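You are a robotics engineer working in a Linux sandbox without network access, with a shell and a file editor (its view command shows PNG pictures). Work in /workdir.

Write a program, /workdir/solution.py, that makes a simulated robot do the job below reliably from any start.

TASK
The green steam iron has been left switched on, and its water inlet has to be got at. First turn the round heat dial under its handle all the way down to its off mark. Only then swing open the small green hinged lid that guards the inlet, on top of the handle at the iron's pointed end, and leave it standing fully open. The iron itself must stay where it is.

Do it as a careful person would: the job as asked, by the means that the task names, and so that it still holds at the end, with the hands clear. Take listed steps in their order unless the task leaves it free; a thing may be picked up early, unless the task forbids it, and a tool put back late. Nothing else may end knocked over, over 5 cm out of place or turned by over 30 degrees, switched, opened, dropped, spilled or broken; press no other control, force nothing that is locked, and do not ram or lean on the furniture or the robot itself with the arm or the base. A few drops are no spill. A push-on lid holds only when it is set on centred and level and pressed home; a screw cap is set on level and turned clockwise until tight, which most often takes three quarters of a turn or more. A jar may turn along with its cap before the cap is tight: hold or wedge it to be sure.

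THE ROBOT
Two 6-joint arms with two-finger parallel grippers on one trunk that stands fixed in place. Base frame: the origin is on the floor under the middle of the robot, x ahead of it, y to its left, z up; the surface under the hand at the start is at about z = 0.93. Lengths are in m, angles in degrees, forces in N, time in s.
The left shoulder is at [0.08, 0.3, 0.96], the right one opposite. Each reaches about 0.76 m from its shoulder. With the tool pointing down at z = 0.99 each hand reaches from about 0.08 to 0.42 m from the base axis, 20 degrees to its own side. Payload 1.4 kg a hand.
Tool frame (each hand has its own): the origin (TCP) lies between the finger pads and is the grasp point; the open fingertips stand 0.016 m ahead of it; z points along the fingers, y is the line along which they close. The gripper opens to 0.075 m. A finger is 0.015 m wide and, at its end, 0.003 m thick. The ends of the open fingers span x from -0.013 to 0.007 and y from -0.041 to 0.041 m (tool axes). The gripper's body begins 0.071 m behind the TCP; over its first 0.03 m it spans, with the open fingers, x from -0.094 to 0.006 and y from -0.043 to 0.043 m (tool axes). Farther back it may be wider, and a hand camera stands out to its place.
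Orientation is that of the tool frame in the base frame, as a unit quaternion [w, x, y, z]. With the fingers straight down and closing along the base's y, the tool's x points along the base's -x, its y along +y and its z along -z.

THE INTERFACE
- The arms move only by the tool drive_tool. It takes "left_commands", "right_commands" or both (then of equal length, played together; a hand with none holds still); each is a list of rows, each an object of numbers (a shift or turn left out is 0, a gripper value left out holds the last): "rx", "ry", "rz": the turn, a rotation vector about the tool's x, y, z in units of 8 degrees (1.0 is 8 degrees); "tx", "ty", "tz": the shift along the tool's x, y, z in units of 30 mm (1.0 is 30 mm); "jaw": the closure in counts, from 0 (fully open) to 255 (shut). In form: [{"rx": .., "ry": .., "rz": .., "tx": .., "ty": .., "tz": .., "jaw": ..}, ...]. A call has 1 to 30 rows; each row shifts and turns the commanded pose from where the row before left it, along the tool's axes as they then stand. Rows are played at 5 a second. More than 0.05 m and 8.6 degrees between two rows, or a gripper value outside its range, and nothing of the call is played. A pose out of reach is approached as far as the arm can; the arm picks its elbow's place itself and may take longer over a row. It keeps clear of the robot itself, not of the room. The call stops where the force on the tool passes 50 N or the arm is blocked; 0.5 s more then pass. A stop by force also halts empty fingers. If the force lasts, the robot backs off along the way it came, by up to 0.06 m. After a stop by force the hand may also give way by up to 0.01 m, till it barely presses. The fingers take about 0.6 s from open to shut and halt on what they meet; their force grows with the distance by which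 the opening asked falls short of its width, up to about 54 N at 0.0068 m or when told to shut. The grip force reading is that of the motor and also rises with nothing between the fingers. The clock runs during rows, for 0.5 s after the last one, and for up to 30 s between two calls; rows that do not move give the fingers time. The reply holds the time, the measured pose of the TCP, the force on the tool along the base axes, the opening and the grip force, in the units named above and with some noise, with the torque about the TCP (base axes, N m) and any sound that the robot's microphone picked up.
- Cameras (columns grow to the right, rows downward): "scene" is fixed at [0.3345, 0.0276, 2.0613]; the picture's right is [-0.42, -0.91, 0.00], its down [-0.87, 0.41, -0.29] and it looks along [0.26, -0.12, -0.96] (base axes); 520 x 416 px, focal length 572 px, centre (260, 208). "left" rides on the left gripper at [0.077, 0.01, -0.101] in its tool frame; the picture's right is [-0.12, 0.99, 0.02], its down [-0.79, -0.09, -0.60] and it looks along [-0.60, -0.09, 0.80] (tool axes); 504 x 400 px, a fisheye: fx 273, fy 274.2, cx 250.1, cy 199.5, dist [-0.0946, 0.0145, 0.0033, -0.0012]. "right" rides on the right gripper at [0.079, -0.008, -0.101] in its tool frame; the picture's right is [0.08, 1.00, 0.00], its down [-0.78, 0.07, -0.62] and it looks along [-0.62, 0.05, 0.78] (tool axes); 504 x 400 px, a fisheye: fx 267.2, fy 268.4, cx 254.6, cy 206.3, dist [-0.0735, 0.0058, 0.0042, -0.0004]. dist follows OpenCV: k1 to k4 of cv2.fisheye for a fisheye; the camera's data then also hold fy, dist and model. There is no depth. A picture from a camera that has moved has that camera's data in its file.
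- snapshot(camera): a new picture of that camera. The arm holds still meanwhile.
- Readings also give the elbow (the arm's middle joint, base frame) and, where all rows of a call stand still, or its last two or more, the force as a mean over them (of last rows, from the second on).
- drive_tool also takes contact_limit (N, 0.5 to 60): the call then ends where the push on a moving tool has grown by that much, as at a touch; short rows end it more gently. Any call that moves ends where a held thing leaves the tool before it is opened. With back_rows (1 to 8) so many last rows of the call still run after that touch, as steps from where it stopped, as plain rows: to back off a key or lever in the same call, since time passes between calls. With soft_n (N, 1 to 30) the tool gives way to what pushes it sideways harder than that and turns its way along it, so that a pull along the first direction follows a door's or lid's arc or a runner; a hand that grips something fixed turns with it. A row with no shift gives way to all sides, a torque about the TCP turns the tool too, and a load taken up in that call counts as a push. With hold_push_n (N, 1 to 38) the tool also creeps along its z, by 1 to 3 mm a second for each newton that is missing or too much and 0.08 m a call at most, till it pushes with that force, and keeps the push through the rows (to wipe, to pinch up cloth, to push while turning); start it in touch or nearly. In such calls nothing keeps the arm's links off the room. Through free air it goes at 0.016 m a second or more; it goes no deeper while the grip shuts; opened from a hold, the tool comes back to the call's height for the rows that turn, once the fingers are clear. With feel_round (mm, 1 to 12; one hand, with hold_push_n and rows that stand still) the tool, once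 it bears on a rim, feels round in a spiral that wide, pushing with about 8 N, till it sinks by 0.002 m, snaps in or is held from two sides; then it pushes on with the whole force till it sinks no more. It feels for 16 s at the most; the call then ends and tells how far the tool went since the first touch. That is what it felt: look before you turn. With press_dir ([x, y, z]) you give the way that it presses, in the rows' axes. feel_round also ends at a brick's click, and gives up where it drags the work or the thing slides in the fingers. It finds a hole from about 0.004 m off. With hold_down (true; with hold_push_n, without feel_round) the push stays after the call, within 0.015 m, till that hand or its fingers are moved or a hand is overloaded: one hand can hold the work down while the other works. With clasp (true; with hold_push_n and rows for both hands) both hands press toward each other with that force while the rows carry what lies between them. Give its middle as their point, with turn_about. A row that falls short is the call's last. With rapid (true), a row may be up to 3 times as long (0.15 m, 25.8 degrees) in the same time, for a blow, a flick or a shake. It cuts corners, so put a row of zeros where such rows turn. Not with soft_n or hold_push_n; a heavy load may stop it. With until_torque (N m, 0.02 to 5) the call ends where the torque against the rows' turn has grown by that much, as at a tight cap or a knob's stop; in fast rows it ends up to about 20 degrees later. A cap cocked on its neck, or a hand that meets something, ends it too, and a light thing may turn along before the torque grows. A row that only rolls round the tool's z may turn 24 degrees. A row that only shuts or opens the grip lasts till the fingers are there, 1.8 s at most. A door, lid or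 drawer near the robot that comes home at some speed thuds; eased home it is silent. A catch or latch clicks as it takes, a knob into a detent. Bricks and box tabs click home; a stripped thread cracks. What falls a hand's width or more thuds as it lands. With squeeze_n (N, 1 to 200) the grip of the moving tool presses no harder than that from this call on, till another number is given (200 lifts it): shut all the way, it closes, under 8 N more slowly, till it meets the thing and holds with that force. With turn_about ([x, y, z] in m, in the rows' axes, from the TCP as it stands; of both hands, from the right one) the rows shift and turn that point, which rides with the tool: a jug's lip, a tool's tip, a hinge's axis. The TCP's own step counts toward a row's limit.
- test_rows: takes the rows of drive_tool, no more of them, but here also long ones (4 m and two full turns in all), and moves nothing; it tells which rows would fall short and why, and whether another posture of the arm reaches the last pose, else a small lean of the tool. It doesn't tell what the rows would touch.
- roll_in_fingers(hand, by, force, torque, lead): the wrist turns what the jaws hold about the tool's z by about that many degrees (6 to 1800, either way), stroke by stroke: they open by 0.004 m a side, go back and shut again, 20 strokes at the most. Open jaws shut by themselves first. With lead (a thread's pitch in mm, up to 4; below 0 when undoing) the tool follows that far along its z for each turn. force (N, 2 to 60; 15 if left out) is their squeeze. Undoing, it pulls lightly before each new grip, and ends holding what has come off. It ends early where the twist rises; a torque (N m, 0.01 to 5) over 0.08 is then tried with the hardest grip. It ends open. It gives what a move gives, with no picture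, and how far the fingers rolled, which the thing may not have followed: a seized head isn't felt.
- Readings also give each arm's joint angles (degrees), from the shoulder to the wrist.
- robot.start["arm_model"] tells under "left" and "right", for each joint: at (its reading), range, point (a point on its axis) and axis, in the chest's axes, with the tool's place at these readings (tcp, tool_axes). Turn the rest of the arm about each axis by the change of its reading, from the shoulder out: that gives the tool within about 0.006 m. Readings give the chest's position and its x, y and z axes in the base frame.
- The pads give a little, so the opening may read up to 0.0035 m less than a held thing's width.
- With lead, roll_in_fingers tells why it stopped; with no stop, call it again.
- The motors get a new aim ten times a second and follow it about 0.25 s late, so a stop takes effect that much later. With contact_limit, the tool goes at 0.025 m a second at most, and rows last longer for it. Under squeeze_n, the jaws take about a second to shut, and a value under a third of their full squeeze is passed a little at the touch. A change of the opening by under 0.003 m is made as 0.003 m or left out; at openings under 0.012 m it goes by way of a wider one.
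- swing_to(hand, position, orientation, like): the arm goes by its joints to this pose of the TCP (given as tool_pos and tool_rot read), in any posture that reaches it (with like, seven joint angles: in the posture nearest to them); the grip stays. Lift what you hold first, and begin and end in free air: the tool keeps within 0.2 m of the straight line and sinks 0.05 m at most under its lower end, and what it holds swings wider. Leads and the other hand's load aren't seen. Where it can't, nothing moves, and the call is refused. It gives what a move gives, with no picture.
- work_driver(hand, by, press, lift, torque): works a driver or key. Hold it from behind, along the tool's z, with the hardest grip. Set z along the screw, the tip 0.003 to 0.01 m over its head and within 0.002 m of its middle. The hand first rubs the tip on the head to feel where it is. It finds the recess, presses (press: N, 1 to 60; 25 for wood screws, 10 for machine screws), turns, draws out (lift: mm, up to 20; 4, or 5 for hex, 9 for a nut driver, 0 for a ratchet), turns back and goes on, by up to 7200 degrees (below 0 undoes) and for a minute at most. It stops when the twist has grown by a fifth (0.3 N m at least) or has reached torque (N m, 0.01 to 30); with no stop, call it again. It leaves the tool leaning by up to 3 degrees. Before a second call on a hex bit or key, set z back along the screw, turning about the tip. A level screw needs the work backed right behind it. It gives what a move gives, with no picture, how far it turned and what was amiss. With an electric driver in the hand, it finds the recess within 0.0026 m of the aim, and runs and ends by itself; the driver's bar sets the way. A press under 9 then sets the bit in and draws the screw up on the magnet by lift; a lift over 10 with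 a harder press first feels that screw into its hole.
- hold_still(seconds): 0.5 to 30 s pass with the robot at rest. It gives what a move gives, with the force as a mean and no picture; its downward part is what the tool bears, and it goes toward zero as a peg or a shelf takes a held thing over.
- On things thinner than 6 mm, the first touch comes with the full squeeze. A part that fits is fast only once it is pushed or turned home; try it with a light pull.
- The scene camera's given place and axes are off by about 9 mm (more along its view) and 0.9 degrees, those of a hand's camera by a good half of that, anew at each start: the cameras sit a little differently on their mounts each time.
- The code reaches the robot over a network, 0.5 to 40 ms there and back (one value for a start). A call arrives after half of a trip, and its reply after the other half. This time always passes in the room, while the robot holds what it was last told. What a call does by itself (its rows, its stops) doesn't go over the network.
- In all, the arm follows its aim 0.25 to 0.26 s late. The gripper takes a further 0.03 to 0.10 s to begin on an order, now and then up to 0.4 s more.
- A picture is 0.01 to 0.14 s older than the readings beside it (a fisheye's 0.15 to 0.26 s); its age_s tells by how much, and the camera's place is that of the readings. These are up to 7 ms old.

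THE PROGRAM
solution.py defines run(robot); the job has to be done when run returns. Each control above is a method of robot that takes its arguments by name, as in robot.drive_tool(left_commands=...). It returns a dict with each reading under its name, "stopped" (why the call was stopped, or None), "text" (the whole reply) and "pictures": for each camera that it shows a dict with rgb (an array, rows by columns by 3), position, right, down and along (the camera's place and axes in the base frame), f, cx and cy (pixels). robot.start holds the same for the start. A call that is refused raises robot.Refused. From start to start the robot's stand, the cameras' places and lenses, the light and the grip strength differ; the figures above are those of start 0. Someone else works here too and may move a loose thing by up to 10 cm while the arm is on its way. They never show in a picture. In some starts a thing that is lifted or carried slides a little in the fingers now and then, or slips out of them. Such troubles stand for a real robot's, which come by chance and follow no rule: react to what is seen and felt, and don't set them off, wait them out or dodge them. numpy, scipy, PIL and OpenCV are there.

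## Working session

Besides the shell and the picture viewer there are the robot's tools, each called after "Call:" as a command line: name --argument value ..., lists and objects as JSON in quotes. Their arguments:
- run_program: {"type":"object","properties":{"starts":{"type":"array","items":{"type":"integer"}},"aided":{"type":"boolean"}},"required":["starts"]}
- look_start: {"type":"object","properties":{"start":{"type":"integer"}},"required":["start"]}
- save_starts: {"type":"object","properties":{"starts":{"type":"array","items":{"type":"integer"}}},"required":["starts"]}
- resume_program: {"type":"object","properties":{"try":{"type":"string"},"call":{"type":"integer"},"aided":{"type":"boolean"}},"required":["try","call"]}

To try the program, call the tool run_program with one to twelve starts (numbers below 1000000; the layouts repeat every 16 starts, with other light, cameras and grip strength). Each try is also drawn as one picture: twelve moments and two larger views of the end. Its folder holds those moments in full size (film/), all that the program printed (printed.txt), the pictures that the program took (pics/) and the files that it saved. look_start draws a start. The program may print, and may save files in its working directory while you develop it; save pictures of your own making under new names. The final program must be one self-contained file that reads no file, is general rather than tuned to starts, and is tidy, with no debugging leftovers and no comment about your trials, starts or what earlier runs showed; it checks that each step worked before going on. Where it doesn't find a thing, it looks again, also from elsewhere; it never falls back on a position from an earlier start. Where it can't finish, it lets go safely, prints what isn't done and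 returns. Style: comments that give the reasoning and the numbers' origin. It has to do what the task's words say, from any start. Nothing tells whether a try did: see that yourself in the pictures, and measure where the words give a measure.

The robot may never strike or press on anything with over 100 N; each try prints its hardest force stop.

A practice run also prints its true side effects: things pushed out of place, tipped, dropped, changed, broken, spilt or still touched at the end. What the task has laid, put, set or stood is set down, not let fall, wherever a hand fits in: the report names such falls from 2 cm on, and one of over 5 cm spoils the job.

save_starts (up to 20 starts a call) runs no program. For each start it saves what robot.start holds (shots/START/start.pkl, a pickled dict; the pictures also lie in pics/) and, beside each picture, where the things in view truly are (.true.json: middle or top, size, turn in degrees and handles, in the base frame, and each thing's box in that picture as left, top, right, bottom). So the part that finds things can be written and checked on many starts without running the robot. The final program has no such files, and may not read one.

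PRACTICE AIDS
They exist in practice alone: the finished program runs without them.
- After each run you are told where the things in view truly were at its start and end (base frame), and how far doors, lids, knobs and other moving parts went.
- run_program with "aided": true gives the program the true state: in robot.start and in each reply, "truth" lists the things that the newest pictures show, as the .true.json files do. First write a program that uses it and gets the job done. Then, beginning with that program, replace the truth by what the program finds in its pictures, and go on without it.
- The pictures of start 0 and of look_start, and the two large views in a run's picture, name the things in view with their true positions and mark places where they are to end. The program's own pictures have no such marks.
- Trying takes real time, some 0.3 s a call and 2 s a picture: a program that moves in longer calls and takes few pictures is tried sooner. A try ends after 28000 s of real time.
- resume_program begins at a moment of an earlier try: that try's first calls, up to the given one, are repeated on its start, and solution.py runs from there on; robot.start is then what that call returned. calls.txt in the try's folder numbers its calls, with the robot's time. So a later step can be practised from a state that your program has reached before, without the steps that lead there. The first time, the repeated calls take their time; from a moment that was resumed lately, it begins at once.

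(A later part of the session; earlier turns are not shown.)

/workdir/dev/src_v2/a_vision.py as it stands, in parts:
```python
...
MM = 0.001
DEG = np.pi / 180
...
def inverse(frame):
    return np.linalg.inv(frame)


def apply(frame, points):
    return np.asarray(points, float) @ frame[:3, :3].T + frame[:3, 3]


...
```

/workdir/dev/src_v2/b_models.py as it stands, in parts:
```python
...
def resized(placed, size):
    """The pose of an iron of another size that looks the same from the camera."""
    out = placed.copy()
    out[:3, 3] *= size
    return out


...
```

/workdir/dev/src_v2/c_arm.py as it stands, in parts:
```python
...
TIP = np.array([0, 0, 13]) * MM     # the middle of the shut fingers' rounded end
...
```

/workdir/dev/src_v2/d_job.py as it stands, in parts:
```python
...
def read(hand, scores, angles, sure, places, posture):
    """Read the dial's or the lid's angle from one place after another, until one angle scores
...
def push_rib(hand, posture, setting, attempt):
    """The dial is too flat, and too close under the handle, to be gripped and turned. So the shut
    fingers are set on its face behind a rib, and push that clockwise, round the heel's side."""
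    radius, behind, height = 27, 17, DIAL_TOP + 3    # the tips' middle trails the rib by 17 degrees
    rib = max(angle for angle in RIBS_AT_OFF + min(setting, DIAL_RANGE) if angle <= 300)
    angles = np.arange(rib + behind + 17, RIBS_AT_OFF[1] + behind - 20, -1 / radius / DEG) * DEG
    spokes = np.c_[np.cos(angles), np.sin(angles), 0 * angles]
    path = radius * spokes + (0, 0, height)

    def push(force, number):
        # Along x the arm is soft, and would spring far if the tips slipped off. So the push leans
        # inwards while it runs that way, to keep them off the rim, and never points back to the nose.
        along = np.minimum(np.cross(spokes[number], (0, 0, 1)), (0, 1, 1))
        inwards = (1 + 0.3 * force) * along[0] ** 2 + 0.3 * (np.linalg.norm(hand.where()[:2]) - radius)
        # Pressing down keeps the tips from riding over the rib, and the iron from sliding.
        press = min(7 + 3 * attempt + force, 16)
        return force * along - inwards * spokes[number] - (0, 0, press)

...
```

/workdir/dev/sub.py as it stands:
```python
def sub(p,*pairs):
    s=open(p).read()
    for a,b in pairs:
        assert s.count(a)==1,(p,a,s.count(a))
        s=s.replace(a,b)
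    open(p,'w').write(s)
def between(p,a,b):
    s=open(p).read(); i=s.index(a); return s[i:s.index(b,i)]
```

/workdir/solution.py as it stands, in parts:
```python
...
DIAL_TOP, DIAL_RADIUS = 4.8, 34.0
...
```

View /workdir/m0.png

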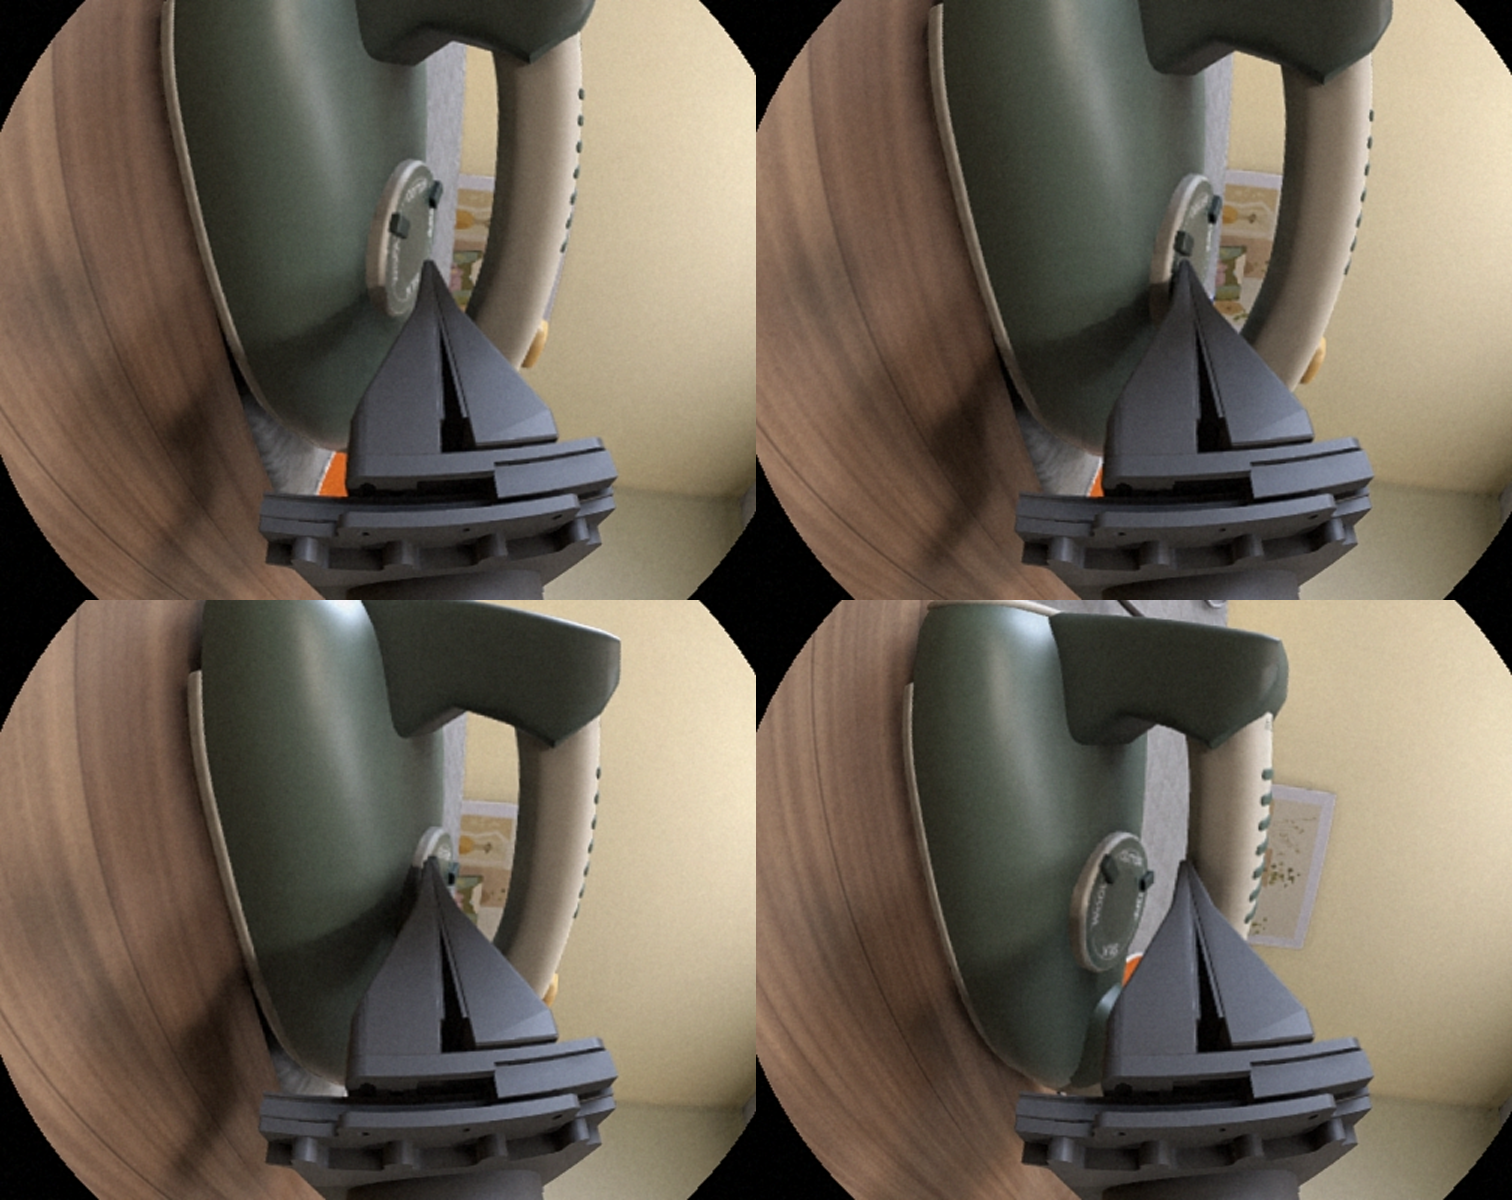

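```bash
cd /workdir && for d in runs/036_start1105 runs/032_start1044 runs/036_start1101; do echo == $d; grep -v '^  \[s\|calib\|lead' $d/trace.txt | cut -c1-130 | sed 's/\[0\.[0-9]*, -\?0\.[0-9]*, [01]\.[0-9]*\]//' | awk '/posture/{n++} n<2 || /dummy/' | head -60; done
```

```text
== runs/036_start1105
  scene {'share': 0.916}
  posture {'side': 'right', 'posture': (95, 23, 90)}
  read {'angle': np.int64(90), 'score': 0.281, 'truth': [90.0, 15.0]}
    f 0.0 1/60 off 1 [  1.2 -27.    8.4] F [ 5.5 -6.4  8. ] 90.0 14.9  slid [-0.9  0.5  1.5] 0.71
    f 1.0 1/60 off 1 [  1.  -26.7   8.3] F [ 5.1 -3.7  8.5] 90.0 14.9  slid [-1.2  0.5  2.1] 0.70
    f 2.0 2/60 off 1 [  0.3 -26.1   8.3] F [ 6.8 -6.1 10. ] 89.9 14.9  slid [-1.7  0.1  2. ] 0.72
    f 2.8 2/60 off 1 [ -0.2 -25.8   8.3] F [ 7.2 -6.1 11.5] 89.9 14.9  slid [-1.7  0.2  2. ] 0.71
    f 3.8 2/60 off 2 [ -0.5 -25.5   8.4] F [ 6.6 -5.1 12.4] 89.8 14.9  slid [-2.1 -0.   1.5] 0.71
    f 4.8 3/60 off 2 [ -1.2 -25.1   8.4] F [ 7.2 -5.5 12.2] 89.8 14.9  slid [-2.1 -0.3  1.7] 0.72
    f 5.5 4/60 off 3 [ -2.1 -24.4   8.4] F [ 8.1 -6.5 13. ] 89.8 14.9  slid [-2.2 -0.6  1.5] 0.76
    f 6.2 5/60 off 3 [ -3.2 -24.1   8.3] F [ 6.1 -4.6 14. ] 89.7 14.9  slid [-2.1 -0.6  1.7] 0.74
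    f 7.0 6/60 off 3 [ -3.5 -23.9   8.2] F [ 9.5 -7.2 14.3] 89.7 14.9  slid [-2.3 -0.6  1.9] 0.78
    f 7.8 6/60 off 3 [ -3.5 -24.    8.3] F [ 9.7 -7.1 16.3] 89.6 14.9  slid [-2.4 -0.6  1.9] 0.74
    f 8.8 6/60 off 3 [ -3.8 -23.9   8.3] F [10.9 -7.3 17.1] 89.4 14.9  slid [-2.6 -0.6  1.9] 0.74
    f 9.8 6/60 off 3 [ -3.8 -23.9   8.3] F [ 9.9 -6.8 17.9] 89.3 14.9  slid [-2.7 -0.6  1.8] 0.72
    f 10.8 6/60 off 3 [ -4.  -23.9   8.3] F [12.6 -9.7 17.6] 89.1 14.9  slid [-2.7 -0.8  2. ] 0.73
    f 11.8 6/60 off 3 [ -3.9 -23.9   8.3] F [10.1 -7.6 17.9] 89.0 14.9  slid [-2.8 -0.7  2. ] 0.71
    f 12.8 6/60 off 3 [ -3.9 -23.8   8.2] F [13.  -9.6 18.4] 88.9 14.9  slid [-2.7 -0.4  1.9] 0.74
    f 13.8 6/60 off 3 [ -4.  -23.8   8.3] F [13.7 -8.2 17.3] 88.8 14.8  slid [-2.7 -0.5  1.9] 0.73
    f 14.8 7/60 off 3 [ -4.2 -23.8   8.2] F [ 16.4 -10.2  17.5] 88.4 14.8  slid [-3.2 -0.9  1.9] 0.75
    f 15.5 7/60 off 3 [ -4.2 -23.8   8.3] F [13.6 -9.2 16.8] 88.3 14.8  slid [-2.9 -0.6  2.1] 0.74
    f 16.5 7/60 off 3 [ -4.5 -23.6   8.2] F [ 15.7 -10.8  16.7] 87.7 14.8  slid [-2.8 -0.6  2.2] 0.77
    f 17.5 7/60 off 3 [ -4.6 -23.6   8.2] F [13.7 -8.  17. ] 87.2 14.8  slid [-3.1 -0.8  2.5] 0.76
    f 18.0 7/60 off 3 [ -4.7 -23.5   8.2] F [ 15.5 -10.3  16.6] 86.9 14.8  slid [-3.1 -0.8  2.5] 0.76
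    f 18.0 7/60 off 3 [ -4.8 -23.5   8.2] F [ 14.4 -10.1  16.8] 86.8 14.8  slid [-3.1 -0.8  2.6] 0.76
  read {'angle': np.int64(86), 'score': 0.279, 'truth': [86.4, 14.8]}
    f 0.0 0/58 off 1 [  0.2 -27.6   8.5] F [ 3.1 -5.5 11.6] 86.5 14.8  slid [-0.9  0.4  1. ] 0.72
    f 1.0 0/58 off 1 [  0.3 -27.7   8.4] F [ 3.9 -4.6 13.2] 86.5 14.8  slid [-0.8  0.6  1.1] 0.72
    f 2.0 0/58 off 1 [  0.  -27.4   8.3] F [ 5.8 -6.4 13.9] 86.5 14.8  slid [-1.4  0.2  1.2] 0.71
    f 3.0 1/58 off 1 [ -0.6 -26.9   8.3] F [ 4.1 -3.3 14.5] 86.5 14.7  slid [-1.5  0.1  1.5] 0.71
    f 3.8 1/58 off 1 [ -0.5 -26.8   8.4] F [ 8.  -7.5 15. ] 86.5 14.7  slid [-2.   0.1  1.5] 0.71
    f 4.8 1/58 off 1 [ -0.6 -26.7   8.3] F [ 8.  -6.8 15.2] 86.5 14.7  slid [-2.1 -0.2  2. ] 0.73
    f 5.8 2/58 off 1 [ -1.5 -26.2   8.2] F [ 6.9 -6.  16.6] 86.5 14.7  slid [-2.2 -0.1  2.1] 0.73
    f 6.5 2/58 off 1 [ -2.  -25.9   8.2] F [ 7.4 -7.1 16.5] 86.4 14.7  slid [-2.2 -0.2  2.1] 0.74
    f 7.5 3/58 off 2 [ -3.  -25.3   8.2] F [ 8.6 -6.5 17.1] 86.4 14.7  slid [-2.1 -0.2  2.2] 0.73
    f 8.2 5/58 off 2 [ -4.8 -24.6   8.3] F [ 9.5 -6.3 17.2] 86.4 14.7  slid [-2.4 -0.4  2.3] 0.75
    f 8.8 6/58 off 2 [ -5.4 -24.3   8.2] F [ 9.3 -7.  16.6] 86.3 14.7  slid [-2.3 -0.1  1.9] 0.74
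    f 9.5 6/58 off 2 [ -5.3 -24.2   8.2] F [10.9 -8.9 18.8] 86.3 14.7  slid [-2.3 -0.1  1.6] 0.76
    f 10.5 6/58 off 2 [ -5.5 -24.1   8.2] F [12.2 -9.1 17.9] 86.2 14.7  slid [-2.3 -0.2  1.5] 0.76
    f 11.5 6/58 off 2 [ -5.6 -24.1   8.2] F [11.  -8.7 18.3] 85.9 14.7  slid [-2.3 -0.3  1.4] 0.77
    f 12.5 7/58 off 2 [ -5.9 -24.    8.2] F [10.9 -7.8 17. ] 85.1 14.7  slid [-2.3 -0.4  1.5] 0.77
    f 13.2 8/58 off 3 [ -6.8 -23.6   8.3] F [ 11.9 -11.1  17.7] 82.6 14.7  slid [-2.3 -0.3  1.4] 0.76
    f 14.0 10/58 off 3 [ -9.  -22.7   8.2] F [11.4 -9.3 17.1] 77.1 14.7  slid [-2.1 -0.4  1.4] 0.79
    f 14.5 17/58 off 1 [-15.3 -21.1   8.3] F [ 9.5 -7.7 15. ] 65.3 14.7  slid [-1.7 -0.4  1.6] 0.81
    f 13.8 25/58 off 1 [-21.8 -16.6   8.3] F [ 6.4 -8.3 15.5] 51.3 14.7  slid [-1.4  0.   1.8] 0.82
    f 6.9 28/58 off 1 [-23.6 -13.5   8.2] F [ 3.2 -8.9 16.7] 44.9 14.6  slid [-1.3  0.4  2.2] 0.81
    f 7.1 32/58 off 0 [-25.   -9.9   8.1] F [ 4.7 -9.3 16.3] 37.7 14.6  slid [-1.3  0.4  2.4] 0.80
    f 7.1 34/58 off 0 [-25.5  -8.4   8.1] F [  4.5 -12.4  17.3] 34.9 14.6  slid [-1.2  0.7  2.3] 0.81
    f 7.6 35/58 off 1 [-25.9  -7.1   8.3] F [  3.8 -13.1  17.8] 31.4 14.6  slid [-1.1  0.8  2.2] 0.82
    f 8.4 36/58 off 1 [-26.   -6.5   8.4] F [  4.  -12.3  17.3] 29.8 14.6  slid [-1.   1.2  2.1] 0.78
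    f 9.1 37/58 off 1 [-26.1  -4.9   8.3] F [  0.9 -11.4  18.1] 25.7 14.6  slid [-0.9  1.1  2.1] 0.81
    f 9.9 39/58 off 1 [-26.4  -3.8   8.3] F [  1.9 -12.6  15.7] 22.6 14.6  slid [-0.6  1.2  1.9] 0.81
    f 10.4 42/58 off 0 [-26.8  -0.5   8.1] F [ -0.2 -11.9  16. ] 13.6 14.6  slid [-0.8  1.2  2.1] 0.79
    f 10.6 42/58 off 1 [-26.7  -0.    8.1] F [  2.6 -16.5  18.2] 13.1 14.6  slid [-0.5  1.5  1.8] 0.81
    f 11.6 43/58 off 0 [-26.6   0.6   8.1] F [  1.7 -15.4  16.6] 11.5 14.6  slid [-0.3  1.5  1.9] 0.81
    f 12.4 47/58 off 2 [-25.    4.6   8.1] F [  1.1 -14.   17.6] -0.0 14.6  slid [-0.7  1.5  2.3] 0.81
    f 12.4 47/58 off 2 [-25.    4.7   8.1] F [  3.1 -18.1  18.1] -0.0 14.6  slid [-0.6  1.6  2.1] 0.78
    f 13.4 47/58 off 2 [-25.1   4.7   8.1] F [  0.  -15.6  18.8] -0.0 14.6  slid [-0.4  1.7  2.1] 0.80
  read {'angle': np.int64(0), 'score': 0.291, 'truth': [0.0, 14.5]}
== runs/032_start1044
  scene {'share': 0.875}
  posture {'side': 'right', 'posture': (95, 23, 90)}
  read {'angle': np.int64(88), 'score': 0.202, 'truth': [90.0, 15.0]}
  read {'angle': np.int64(88), 'score': 0.377, 'truth': [90.0, 15.0]}
    f 0.0 0/59 off 1 [  1.2 -26.5   7.6] F [ 4.6 -5.1  9.1] 89.9 14.9  slid [-1.   0.6  1.1] 0.58
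    f 1.0 0/59 off 1 [  0.9 -26.3   7.6] F [ 3.9 -5.9 10.5] 89.9 14.9  slid [-1.4  0.6  1. ] 0.60
    f 2.0 0/59 off 1 [  0.8 -26.4   7.6] F [ 4.6 -4.2 11.4] 89.9 14.9  slid [-1.4  0.3  0.6] 0.60
    f 3.0 0/59 off 1 [  1.1 -26.5   7.7] F [ 3.4 -0.3 11. ] 89.8 14.9  slid [-1.9  0.   0.4] 0.58
    f 4.0 0/59 off 1 [  1.1 -26.4   7.7] F [ 3.7 -0.5 12. ] 89.8 14.9  slid [-2.1 -0.   0.4] 0.62
    f 5.0 1/59 off 1 [  0.4 -26.3   7.7] F [ 7.9 -2.2 13.1] 89.8 14.9  slid [-2.2  0.   0.4] 0.59
    f 5.8 2/59 off 1 [ -1.4 -26.1   7.7] F [ 6.7 -3.7 13.6] 89.7 14.9  slid [-2.2  0.2  0.8] 0.65
    f 6.5 4/59 off 1 [ -2.9 -25.7   7.7] F [ 6.4 -4.5 15.6] 89.7 14.9  slid [-2.  -0.   0.8] 0.62
    f 7.0 4/59 off 1 [ -3.1 -25.7   7.6] F [ 8.4 -4.7 15.2] 89.6 14.9  slid [-2.1 -0.   0.8] 0.63
    f 8.0 4/59 off 1 [ -3.3 -25.8   7.6] F [ 9.5 -5.6 17.5] 89.2 14.9  slid [-2.5  0.4  0.8] 0.64
    f 9.0 5/59 off 1 [ -3.5 -25.6   7.5] F [11.4 -5.7 18.2] 88.8 14.9  slid [-2.8  0.5  0.9] 0.62
    f 9.8 5/59 off 1 [ -3.8 -25.5   7.6] F [13.2 -7.7 18.2] 88.0 14.9  slid [-2.9  0.2  0.9] 0.63
    f 10.8 5/59 off 1 [ -3.8 -25.5   7.7] F [10.3 -3.9 16.6] 87.9 14.9  slid [-3. -0.  1.] 0.64
    f 11.8 5/59 off 1 [ -3.9 -25.5   7.6] F [ 9.9 -1.4 15.8] 87.9 14.9  slid [-3.1 -0.1  1.2] 0.63
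    f 12.8 5/59 off 1 [ -3.8 -25.4   7.6] F [11.5 -0.9 16.3] 87.8 14.9  slid [-3.2 -0.3  1.4] 0.63
    f 13.8 5/59 off 1 [ -3.8 -25.5   7.7] F [12.6 -3.9 16.2] 87.8 14.8  slid [-3.4 -0.2  0.9] 0.64
  STOPPED 56 stopped in row 3 (right hand): the arm was blocked; the commanded pose is now the measured one
  TEXT 56 stopped in row 3 (right hand): the arm was blocked; the commanded pose is now the measured one
  TROUBLE {'why': 'the arm met something on its way'}
  scene {'share': 0.876}
== runs/036_start1101
  scene {'share': 0.917}
  posture {'side': 'right', 'posture': (95, 23, 90)}
  read {'angle': np.int64(89), 'score': 0.291, 'truth': [90.0, 15.0]}
    f 0.0 1/60 off 1 [  0.8 -26.1   7.6] F [ 3.7 -6.8  6.2] 90.0 14.9  slid [-3.5 -0.7  1.4] 0.73
    f 1.2 1/60 off 1 [  0.8 -26.    7.6] F [ 5.  -6.2  9.1] 90.0 14.9  slid [-2.4  0.   1.6] 0.71
    f 2.2 1/60 off 1 [  0.8 -25.9   7.6] F [ 4.9 -6.  10.2] 89.9 14.9  slid [-2.6  0.1  1.8] 0.74
    f 3.2 1/60 off 1 [  0.7 -25.9   7.7] F [ 5.5 -6.6 10.9] 89.9 14.9  slid [-2.8 -0.2  1.3] 0.74
    f 4.2 1/60 off 1 [  0.5 -25.7   7.7] F [ 6.5 -6.2 11.7] 89.8 14.9  slid [-3.3 -0.6  1.2] 0.72
    f 5.2 1/60 off 1 [  0.4 -25.8   7.8] F [ 6.3 -6.3 13.9] 89.8 14.9  slid [-3.6 -0.5  1.3] 0.71
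    f 6.2 1/60 off 1 [  0.4 -25.7   7.7] F [ 9.5 -6.1 14.3] 89.7 14.9  slid [-3.9 -0.6  1.6] 0.70
    f 7.2 1/60 off 1 [  0.3 -25.7   7.6] F [ 7.9 -5.1 15.7] 89.6 14.9  slid [-4.1 -0.5  1.8] 0.70
    f 8.2 1/60 off 1 [  0.2 -25.6   7.7] F [ 9.8 -7.2 18. ] 89.6 14.9  slid [-4.5 -0.6  2.1] 0.70
    f 9.2 1/60 off 2 [  0.1 -25.5   7.6] F [11.  -7.6 15. ] 89.5 14.9  slid [-4.6 -0.7  2.3] 0.71
    f 10.2 2/60 off 2 [ -0.3 -25.3   7.7] F [10.5 -6.3 17. ] 89.2 14.9  slid [-4.7 -0.9  2.7] 0.71
    f 11.0 4/60 off 2 [ -2.3 -24.9   7.6] F [11.5 -7.4 15.1] 88.5 14.9  slid [-4.8 -0.7  2.5] 0.72
    f 11.5 6/60 off 2 [ -4.3 -24.4   7.6] F [11.1 -6.4 15.5] 88.3 14.9  slid [-4.9 -0.6  2.5] 0.72
    f 12.0 6/60 off 2 [ -4.4 -24.5   7.6] F [ 12.2 -10.1  16.6] 88.1 14.9  slid [-5.1 -0.5  2.3] 0.72
    f 13.0 7/60 off 2 [ -4.7 -24.4   7.5] F [13.  -9.9 17.8] 87.7 14.8  slid [-5.  -0.5  2.2] 0.72
    f 13.8 13/60 off 2 [-10.6 -22.4   7.7] F [11.1 -7.5 15.5] 72.8 14.8  slid [-5.1 -0.7  2.6] 0.74
    f 13.2 21/60 off 1 [-17.7 -19.5   7.5] F [ 9.4 -8.5 15.4] 57.9 14.8  slid [-4.2 -0.8  2.4] 0.75
    f 6.6 24/60 off 1 [-19.6 -17.4   7.5] F [ 5.4 -9.6 14.3] 52.9 14.8  slid [-3.3 -0.5  1.7] 0.75
    f 6.9 27/60 off 1 [-21.  -15.3   7.6] F [ 4.  -9.4 15.2] 48.2 14.8  slid [-3.2 -0.6  1.7] 0.78
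    f 7.1 30/60 off 2 [-22.2 -12.6   7.5] F [  4.8 -10.3  14.5] 42.8 14.8  slid [-3.4 -0.7  1.6] 0.76
    f 7.4 33/60 off 2 [-23.1 -10.    7.5] F [  5.1 -10.1  14.5] 37.5 14.8  slid [-3.8 -0.9  1.6] 0.79
    f 7.6 36/60 off 2 [-23.9  -7.3   7.4] F [  3.7 -11.5  15.6] 32.3 14.8  slid [-2.8 -0.5  1.5] 0.78
    f 7.9 38/60 off 2 [-24.3  -5.7   7.4] F [  4.3 -13.7  16.6] 28.3 14.8  slid [-2.5 -0.   1.6] 0.75
    f 8.4 39/60 off 2 [-24.5  -4.4   7.4] F [  3.2 -14.   17.3] 24.8 14.8  slid [-2.3  0.2  1.4] 0.78
    f 9.1 40/60 off 2 [-24.6  -3.6   7.4] F [  2.8 -14.2  17.1] 22.7 14.8  slid [-2.2  0.2  1.6] 0.80
    f 9.9 41/60 off 2 [-24.6  -2.2   7.4] F [  1.1 -11.9  18.1] 19.0 14.8  slid [-2.2 -0.   1.4] 0.81
    f 10.6 43/60 off 3 [-24.4  -0.4   7.4] F [  2.6 -14.8  16.2] 14.3 14.8  slid [-2.1  0.1  1.3] 0.75
    f 11.1 48/60 off 3 [-23.8   4.    7.4] F [  0.6 -11.4  15. ] 0.4 14.8  slid [-1.9  0.7  1.4] 0.77
    f 10.9 49/60 off 3 [-23.5   4.9   7.3] F [  3.9 -17.7  17.8] -0.0 14.8  slid [-2.   0.2  1.2] 0.77
    f 11.6 49/60 off 3 [-23.5   4.9   7.3] F [  2.8 -16.7  18.1] -0.0 14.7  slid [-1.8  0.4  1.1] 0.73
    f 12.6 49/60 off 3 [-23.5   4.9   7.3] F [ -0.3 -16.1  18.8] -0.0 14.7  slid [-1.8  0.5  1.1] 0.74
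  read {'angle': np.int64(1), 'score': 0.296, 'truth': [0.0, 14.7]}
```

```bash
cd /workdir && cat dev/load.py; cat > dev/t_raw.py <<'P'
import sys,pickle
exec(open('dev/load.py').read())
np.set_printoptions(suppress=True,precision=1,linewidth=220)
L=pickle.load(open(sys.argv[1]+'/log.pkl','rb'))['log']
n=0;last=None
for l in L:
    if l[0]!='sight':
        n+=1
        if l[0]=='drive_tool': last=l[2]
        continue
    if not int(sys.argv[2])<=n<=int(sys.argv[3]): continue
    d=l[2]; s=d['side']
    T=inverse(resized(d['placed'],d['size']))@inverse(d['mount'])
    tip=apply(T,TIP)/MM/d['size']; z=T[:3,2]; x=T[:3,0]
    tr={t['name']:t for t in d['truth']}
    print(n,'tip',tip,'head %.1f pitch %.1f roll %.1f'%(np.arctan2(z[1],z[0])/DEG,-np.arcsin(z[2])/DEG,np.arcsin(x[2])/DEG),'j-goal',(d['joints']-d['goal'])/DEG,'w',last[s+'_gripper_width'],'gf',last[s+'_grip_force'],'M',np.array(last[s+'_moment'])@d['iron'][:3,:3]*10,tr['iron heat dial']['now'])
P
python3 dev/t_raw.py runs/038_start2006 19 56; python3 dev/t_raw.py runs/038_start2002 41 58; python3 - <<'P'
import pickle
L=pickle.load(open('/workdir/runs/038_start2006/log.pkl','rb'))['log']
calls=[l for l in L if l[0]!='sight']
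for n in (49,51,52,53,54,55):
    print(n,[{k:v for k,v in t.items() if k in('name','middle','turn','top','axis','pivot')} for t in calls[n-1][2]['truth'] if 'iron' in t['name']], calls[n-1][2].get('right_moment'),calls[n-1][2].get('right_gripper_width'))
print([ (t['name'],t.get('middle'),t.get('size')) for t in calls[0][2]['truth']])
P
```

```text
import pickle,sys,glob,json,time,numpy as np
exec(''.join(open(f).read() for f in sorted(glob.glob('/workdir/src/*.py'))))
np.set_printoptions(suppress=True,precision=2,linewidth=200)
def note(*a,**k): pass
def survey7():
    D=pickle.load(open('/workdir/runs/004_start7/log.pkl','rb'))
    S=[l for l in D['log'] if l['kind']=='snap' and l['cam']!='scene'][3:]
    _,P=pickle.load(open('/workdir/dev/shape.pkl','rb')); out=[]
    for l,(R,t) in zip(S,P):
        T=np.eye(4); T[:3,:3]=R; T[:3,3]=t; v=View(l['rep']['pictures']['right']); v.rgb=l['rep']['pictures']['right']['rgb']; out.append((v,T))
    return out
def bgr(v): return (cv2.cvtColor(v.lab,cv2.COLOR_Lab2BGR).clip(0,1)**0.75*255).astype(np.uint8)
def zoom(v,T,centre,half_mm,n=500):
    c=apply(T,np.array(centre)*MM); p=v.pixels(c); h=half_mm*MM/np.linalg.norm(c)*v.focal[0]; k=n/2/h
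    up=unit(v.pixels(apply(T,(np.array(centre)+[0,1,3])*MM))-p); A=np.array([[-up[1],up[0]],[-up[0],-up[1]]])*k
    M=np.c_[A,n/2-A@p]
    return cv2.warpAffine(bgr(v),M,(n,n),flags=cv2.INTER_CUBIC),lambda px:np.int32(np.round(px@A.T+M[:,2]))
def tile(ims,nc,name='m0.png'):
    ims=list(ims)
    while len(ims)%nc: ims.append(ims[0]*0)
    cv2.imwrite(name,np.vstack([np.hstack(ims[i:i+nc]) for i in range(0,len(ims),nc)]))
def truths(s):
    T={}
    for f in glob.glob('/workdir/shots/%d/pics/*.true.json'%s):
        J=json.load(open(f))
        for t in (J if isinstance(J,list) else J['things']): T[t['name']]=t
    return T
def true_iron(T):
    d=np.array(T['iron heat dial']['pivot']); l=np.array(T['iron filler lid']['pivot']); a=T['iron filler lid']['axis']
    return pose(d,(0,0,np.arctan2(a[0],-a[1]))),np.linalg.norm(l-d)/0.1033
def sights(r):
    L=pickle.load(open('/workdir/runs/%s/log.pkl'%r,'rb')); width=0
    for a,k,o in L['log']:
        if a=='snapshot': pic=o
        if a=='sight':
            v=View(pic['pictures'][o['side']]); hide_gripper(v,inverse(o['mount']),0)
            T={t['name']:t for t in pic.get('truth') or []}
            yield k,v,o,[T[n]['now'] if n in T else np.nan for n in ('iron heat dial','iron filler lid')]
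19 tip [  1.6 -25.7  20. ] head 95.2 pitch 23.4 roll -0.1 j-goal [ 0.1  0.1 -0.3 -0.2 -0.1 -0.2] w 0.0 gf 41.9 M [ 0.6 -0.1  0.7] 90.0
23 tip [  1.6 -25.8   8. ] head 94.2 pitch 23.4 roll -0.1 j-goal [-0.2  0.   0.2  0.4  0.2 -0.2] w 0.0 gf 42.9 M [1.4 0.1 0.4] 90.0
25 tip [  1.1 -24.9   8. ] head 94.1 pitch 23.7 roll -0.1 j-goal [-0.1  0.3 -0.1  1.   0.6  0.1] w 0.0 gf 41.6 M [1.6 0.2 0.2] 90.0
27 tip [  0.9 -24.9   7.9] head 94.0 pitch 23.4 roll -0.1 j-goal [ 0.1  0.4 -0.2  1.2  0.6  0.2] w 0.0 gf 42.2 M [ 1.7 -0.4 -0.1] 90.0
29 tip [ -0.1 -24.5   8. ] head 94.1 pitch 23.3 roll -0.0 j-goal [ 0.1  0.6 -0.3  1.1  0.6  0.1] w 0.0 gf 41.9 M [ 2.2  0.1 -0.9] 89.9
31 tip [ -1.4 -24.2   7.8] head 94.3 pitch 22.7 roll 0.0 j-goal [ 0.1  0.4  0.1  0.4  0.4 -0.1] w 0.0 gf 42.2 M [ 1.8 -0.4 -0.9] 89.9
33 tip [ -2.6 -23.8   7.9] head 94.3 pitch 23.0 roll -0.1 j-goal [ 0.   0.6 -0.2  0.8  0.3 -0. ] w 0.0 gf 42.2 M [ 2.2  0.2 -0.5] 89.9
35 tip [ -2.6 -23.7   8. ] head 94.1 pitch 23.6 roll -0.3 j-goal [ 0.   0.5 -0.4  1.6  0.2 -0.1] w 0.0 gf 42.1 M [ 2.2  0.3 -0.5] 89.8
37 tip [ -2.6 -23.8   8. ] head 93.9 pitch 23.4 roll -0.2 j-goal [ 0.1  0.6 -0.3  1.4  0.4 -0. ] w 0.0 gf 41.8 M [ 2.   0.  -0.2] 89.7
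39 tip [ -2.7 -23.8   7.9] head 93.9 pitch 23.3 roll -0.3 j-goal [ 0.1  0.6 -0.3  1.5  0.3  0. ] w 0.0 gf 42.4 M [ 2.1 -0.7 -0.9] 89.6
41 tip [ -2.7 -23.7   8. ] head 93.8 pitch 23.8 roll -0.4 j-goal [ 0.2  0.6 -0.7  2.3  0.5  0.1] w 0.0 gf 41.9 M [ 3.5 -0.  -2. ] 89.4
43 tip [ -2.8 -23.6   8. ] head 93.9 pitch 23.9 roll -0.3 j-goal [ 0.1  0.5 -0.4  2.1  0.4  0. ] w 0.0 gf 41.7 M [ 2.3 -0.4 -1.3] 89.3
45 tip [ -2.9 -23.7   8. ] head 93.6 pitch 23.6 roll -0.3 j-goal [ 0.1  0.6 -0.3  1.8  0.3  0.1] w 0.0 gf 42.0 M [ 2.   0.  -0.6] 89.0
47 tip [ -3.1 -23.7   7.9] head 93.7 pitch 23.5 roll -0.2 j-goal [ 0.2  0.6 -0.3  1.8  0.5  0.2] w 0.0 gf 41.9 M [ 3.2  0.8 -1.3] 88.6
49 tip [ -3.4 -23.4   8. ] head 93.7 pitch 23.7 roll -0.3 j-goal [ 0.2  0.7 -0.5  1.9  0.5  0.1] w 0.0 gf 41.7 M [ 3.5  0.1 -2.2] 87.8
51 tip [-26.7 -26.9   8. ] head 98.2 pitch 21.7 roll 1.2 j-goal [ 1.8  2.4 -0.9 -0.1 -4.3  0.8] w 0.0 gf 45.1 M [-0.4  9.  -2.1] 65.5
56 tip [ 20.2 -74.8  46.5] head 100.9 pitch 27.3 roll 2.2 j-goal [-0.2 -0.   0.9  0.8 -1.1  0.2] w 0.0 gf 42.2 M [-0.7  0.9  0.1] 65.5
41 tip [ -3.3 -23.7   7.4] head 94.0 pitch 23.4 roll -0.1 j-goal [ 0.   0.5  0.1  1.1  0.2 -0.1] w 0.0 gf 36.3 M [ 2.3  0.2 -1.1] 89.5
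43 tip [ -3.2 -23.7   7.4] head 94.0 pitch 23.4 roll -0.1 j-goal [0.1 0.5 0.2 1.1 0.3 0. ] w 0.0 gf 35.6 M [ 2.7  0.  -1.2] 89.4
45 tip [ -3.2 -23.6   7.5] head 94.0 pitch 23.5 roll -0.1 j-goal [ 0.1  0.7 -0.1  1.3  0.1  0.2] w 0.0 gf 36.2 M [ 3.5  1.3 -0.5] 89.2
47 tip [ -3.5 -23.5   7.5] head 93.9 pitch 23.8 roll -0.3 j-goal [ 0.1  0.7 -0.3  1.7  0.3  0.2] w 0.0 gf 35.7 M [ 3.6  0.7 -0.8] 88.9
49 tip [ -3.4 -23.5   7.5] head 93.9 pitch 23.9 roll -0.2 j-goal [ 0.1  0.7 -0.6  2.1  0.1  0.2] w 0.0 gf 36.0 M [ 3.   0.7 -0.9] 88.8
51 tip [ -3.8 -23.5   7.4] head 93.9 pitch 23.4 roll -0.0 j-goal [ 0.2  0.7 -0.2  1.4  0.2  0.3] w 0.0 gf 35.9 M [ 3.3  0.5 -1.4] 88.3
53 tip [ -3.9 -23.4   7.5] head 93.9 pitch 23.5 roll -0.1 j-goal [ 0.2  0.7 -0.5  1.8  0.2  0.3] w 0.0 gf 35.7 M [ 3.8  0.  -2.6] 88.1
55 tip [-19.5 -24.1   7.6] head 96.8 pitch 22.0 roll 1.0 j-goal [ 0.9  1.8 -0.8 -0.9 -2.   0.1] w 0.0 gf 36.0 M [ 4.3 -1.  -2.9] 66.2
49 [{'name': 'iron heat dial', 'axis': [0.0, 0.0, 1.0], 'pivot': [0.677, -0.049, 0.985]}, {'name': 'iron filler lid', 'axis': [-1.0, 0.03, 0.0], 'pivot': [0.674, -0.136, 1.037]}, {'name': 'steam iron'}, {'name': 'iron steam button', 'axis': [0.01, 0.16, -0.99]}, {'name': 'iron spray button', 'axis': [0.01, 0.25, -0.97]}, {'name': 'iron cord'}] None None
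51 [{'name': 'iron heat dial', 'axis': [0.0, 0.0, 1.0], 'pivot': [0.677, -0.044, 0.985]}, {'name': 'iron filler lid', 'axis': [-1.0, 0.05, 0.0], 'pivot': [0.673, -0.131, 1.037]}, {'name': 'steam iron'}, {'name': 'iron steam button', 'axis': [0.01, 0.16, -0.99]}, {'name': 'iron spray button', 'axis': [0.01, 0.25, -0.97]}, {'name': 'iron cord'}] None None
52 [{'name': 'iron heat dial', 'axis': [0.01, 0.05, 1.0], 'pivot': [0.67, -0.035, 0.989]}, {'name': 'iron filler lid', 'axis': [-0.99, 0.12, 0.0], 'pivot': [0.66, -0.119, 1.045]}, {'name': 'steam iron'}, {'name': 'iron steam button', 'axis': [0.01, 0.11, -0.99]}, {'name': 'iron spray button', 'axis': [0.03, 0.2, -0.98]}, {'name': 'iron cord'}] [1.23, 0.59, 0.18] 0.0
53 [{'name': 'iron heat dial', 'axis': [0.01, 0.07, 1.0], 'pivot': [0.669, -0.034, 0.992]}, {'name': 'iron filler lid', 'axis': [-0.99, 0.14, 0.0], 'pivot': [0.657, -0.116, 1.05]}, {'name': 'steam iron'}, {'name': 'iron steam button', 'axis': [0.01, 0.08, -1.0]}, {'name': 'iron spray button', 'axis': [0.03, 0.18, -0.98]}, {'name': 'iron cord'}] [1.3, 0.48, 0.13] 0.0
54 [{'name': 'iron heat dial', 'axis': [0.02, 0.11, 0.99], 'pivot': [0.629, -0.079, 0.995]}, {'name': 'iron filler lid', 'axis': [-0.99, 0.14, 0.0], 'pivot': [0.618, -0.159, 1.056]}, {'name': 'steam iron'}, {'name': 'iron steam button', 'axis': [0.01, 0.05, -1.0]}, {'name': 'iron spray button', 'axis': [0.02, 0.14, -0.99]}, {'name': 'iron cord'}] [1.26, 0.51, -0.04] 0.0
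55 [{'name': 'iron heat dial', 'axis': [0.0, 0.0, 1.0], 'pivot': [0.618, -0.101, 0.985]}, {'name': 'iron filler lid', 'axis': [-0.99, 0.12, 0.0], 'pivot': [0.607, -0.188, 1.037]}, {'name': 'iron steam button', 'axis': [0.02, 0.16, -0.99]}, {'name': 'steam iron'}, {'name': 'iron spray button', 'axis': [0.03, 0.25, -0.97]}] [0.09, 0.07, 0.01] 0.0
[('iron heat dial', None, None), ('iron filler lid', None, None), ('measuring jug', None, [0.181, 0.125, 0.151]), ('mobile phone', None, [0.082, 0.149, 0.009])]
```

```bash
cd /workdir && python3 - <<'P'
exec(open('dev/sub.py').read())
sub('src/d_job.py',
("radius, behind, height = 27, 17, DIAL_TOP + 3","radius, behind, height = 26, 17, DIAL_TOP + 3"),
("inwards = (1 + 0.3 * force) * along[0] ** 2 +","inwards = max(force - 4, 0) * along[0] ** 2 +"))
P
cat src/*.py dev/hook.py > solution.py
cat > dev/st.sh <<'E'
#!/bin/bash
# compact dial strokes
cd /workdir
for d in runs/$1*; do echo == $d; grep -v '^  \[s\|calib\|lead\|scene' $d/trace.txt | awk '/posture/ && /, (15|9), 90/{exit} {print}' | sed 's/\[0\.[0-9]*, -\?0\.[0-9]*, [01]\.[0-9]*\]//; s/ 1[0-9]\.[0-9]  slid/ s/; s/ 0\.[0-9][0-9]$//; s/ off [0-9]*//; s/  */ /g' | cut -c1-130; done
E
chmod +x dev/st.sh
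```

```text
(no output)
```

Call:
run_program --starts '[2002,2006,1105,1044]' --aided true

```text
start 2002: the program ran to its end; ended at 134 s after 118 calls; force stops 0; side effects: none; picture: runs/039_start2002/film.png
truly, at the start (base frame, m): iron heat dial middle [0.715, -0.021, 0.971], turned to 90.0 degrees (shut 0.0, open 270.0); iron filler lid middle [0.712, -0.127, 1.015], turned to 15.0 degrees (shut 0.0, open 85.0); measuring jug middle [0.515, -0.431, 0.982], turned 137.0 degrees; mobile phone middle [0.474, 0.621, 0.912], turned -88.0 degrees
truly, at the end (base frame, m): iron heat dial middle [0.715, -0.021, 0.971], turned to 0.0 degrees (shut 0.0, open 270.0); iron filler lid middle [0.713, -0.12, 1.037], turned to 85.0 degrees (shut 0.0, open 85.0); mobile phone middle [0.474, 0.621, 0.912], turned -88.0 degrees; measuring jug middle [0.515, -0.431, 0.982], turned 137.0 degrees
truly, parts that move: iron heat dial turns from 0 (shut) to 270 (open) degrees: 90 at the start, -0 to 90 on the way, 0 at the end; iron filler lid turns from 0 (shut) to 85 (open) degrees: 15 at the start, 14.7 to 85 on the way, 85 at the end; iron steam button slides from 0 (shut) to 5 (open) mm: -0 at the start, -0 to -0 on the way, -0 at the end; iron spray button slides from 0 (shut) to 5 (open) mm: -0 at the start, -0 to -0 on the way, -0 at the end
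The dial is off and the lid stands fully open.

start 2006: the program ran to its end; ended at 137 s after 113 calls; force stops 0; side effects: none; picture: runs/039_start2006/film.png
truly, at the start (base frame, m): iron heat dial middle [0.677, -0.048, 0.987], turned to 90.0 degrees (shut 0.0, open 270.0); iron filler lid middle [0.673, -0.156, 1.031], turned to 15.0 degrees (shut 0.0, open 85.0); measuring jug middle [0.457, -0.495, 0.998], turned 163.0 degrees; mobile phone middle [0.495, 0.59, 0.927], turned -132.0 degrees
truly, at the end (base frame, m): iron heat dial middle [0.677, -0.049, 0.987], turned to 0.0 degrees (shut 0.0, open 270.0); iron filler lid middle [0.673, -0.148, 1.054], turned to 85.0 degrees (shut 0.0, open 85.0); mobile phone middle [0.495, 0.59, 0.927], turned -132.0 degrees; measuring jug middle [0.457, -0.495, 0.998], turned 163.0 degrees
truly, parts that move: iron heat dial turns from 0 (shut) to 270 (open) degrees: 90 at the start, -0 to 90 on the way, 0 at the end; iron filler lid turns from 0 (shut) to 85 (open) degrees: 15 at the start, 14.8 to 85 on the way, 85 at the end; iron steam button slides from 0 (shut) to 5 (open) mm: -0 at the start, -0 to -0 on the way, -0 at the end; iron spray button slides from 0 (shut) to 5 (open) mm: -0 at the start, -0 to -0 on the way, -0 at the end
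The dial is off and the lid stands fully open.

start 1105: the program ran to its end; ended at 131 s after 115 calls; force stops 0; side effects: none; picture: runs/039_start1105/film.png
truly, at the start (base frame, m): iron heat dial middle [0.682, 0.048, 0.913], turned to 90.0 degrees (shut 0.0, open 270.0); iron filler lid middle [0.67, -0.052, 0.954], turned to 15.0 degrees (shut 0.0, open 85.0); steam iron middle [0.68, 0.031, 0.913], turned -96.0 degrees; flap pocket middle [0.791, -0.321, 0.857], its own corners [[0.711, -0.146, 0.854], [0.604, -0.274, 0.854], [0.834, -0.482, 0.856], [0.957, -0.333, 0.857]], 100% lying open; iron spray button middle [0.675, -0.015, 0.965], slid to -0.0 (shut 0.0, open 0.004); iron steam button middle [0.678, 0.012, 0.971], slid to -0.0 (shut 0.0, open 0.004); mobile phone middle [0.571, 0.675, 0.857], turned -68.0 degrees
truly, at the end (base frame, m): iron heat dial middle [0.682, 0.047, 0.913], turned to 0.0 degrees (shut 0.0, open 270.0); iron filler lid middle [0.671, -0.045, 0.975], turned to 85.0 degrees (shut 0.0, open 85.0); steam iron middle [0.68, 0.031, 0.913], turned -96.0 degrees; iron steam button middle [0.678, 0.012, 0.971], slid to -0.0 (shut 0.0, open 0.004); mobile phone middle [0.571, 0.675, 0.857], turned -68.0 degrees; iron spray button middle [0.675, -0.015, 0.965], slid to -0.0 (shut 0.0, open 0.004)
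truly, parts that move: iron heat dial turns from 0 (shut) to 270 (open) degrees: 90 at the start, -0 to 90 on the way, 0 at the end; iron filler lid turns from 0 (shut) to 85 (open) degrees: 15 at the start, 14.8 to 85 on the way, 85 at the end; iron spray button slides from 0 (shut) to 4 (open) mm: -0 at the start, -0 to -0 on the way, -0 at the end; iron steam button slides from 0 (shut) to 4 (open) mm: -0 at the start, -0 to -0 on the way, -0 at the end
The dial is off and the lid stands fully open.

start 1044: the program ran to its end; ended at 133 s after 115 calls; force stops 0; side effects: none; picture: runs/039_start1044/film.png
truly, at the start (base frame, m): iron heat dial middle [0.652, 0.044, 0.879], turned to 90.0 degrees (shut 0.0, open 270.0); iron filler lid middle [0.656, -0.053, 0.92], turned to 15.0 degrees (shut 0.0, open 85.0); measuring jug middle [0.497, -0.381, 0.89], turned 75.0 degrees; mobile phone middle [0.418, 0.604, 0.825], turned -59.0 degrees; steam iron middle [0.653, 0.028, 0.88], turned -88.0 degrees; iron cord middle [0.778, 0.29, 0.856]; iron steam button middle [0.653, 0.009, 0.936], slid to -0.0 (shut 0.0, open 0.004); iron spray button middle [0.654, -0.017, 0.931], slid to -0.0 (shut 0.0, open 0.004); lining piece middle [0.797, 0.43, 0.822], its own corners [[0.645, 0.53, 0.822], [0.672, 0.308, 0.822], [0.94, 0.339, 0.824], [0.915, 0.555, 0.822]], 96% lying open
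truly, at the end (base frame, m): iron heat dial middle [0.653, 0.044, 0.879], turned to 0.0 degrees (shut 0.0, open 270.0); iron filler lid middle [0.656, -0.046, 0.94], turned to 85.0 degrees (shut 0.0, open 85.0); measuring jug middle [0.497, -0.381, 0.89], turned 75.0 degrees; mobile phone middle [0.418, 0.604, 0.825], turned -59.0 degrees; steam iron middle [0.653, 0.028, 0.88], turned -88.0 degrees; iron cord middle [0.779, 0.291, 0.856]; iron steam button middle [0.654, 0.009, 0.936], slid to -0.0 (shut 0.0, open 0.004); iron spray button middle [0.655, -0.017, 0.931], slid to -0.0 (shut 0.0, open 0.004); lining piece middle [0.797, 0.43, 0.822], its own corners [[0.645, 0.529, 0.822], [0.672, 0.309, 0.822], [0.939, 0.339, 0.824], [0.914, 0.555, 0.822]], 96% lying open
truly, parts that move: iron heat dial turns from 0 (shut) to 270 (open) degrees: 90 at the start, -0 to 90 on the way, 0 at the end; iron filler lid turns from 0 (shut) to 85 (open) degrees: 15 at the start, 14.7 to 85 on the way, 85 at the end; iron steam button slides from 0 (shut) to 4 (open) mm: -0 at the start, -0 to -0 on the way, -0 at the end; iron spray button slides from 0 (shut) to 4 (open) mm: -0 at the start, -0 to -0 on the way, -0 at the end
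The dial is off and the lid stands fully open.
```

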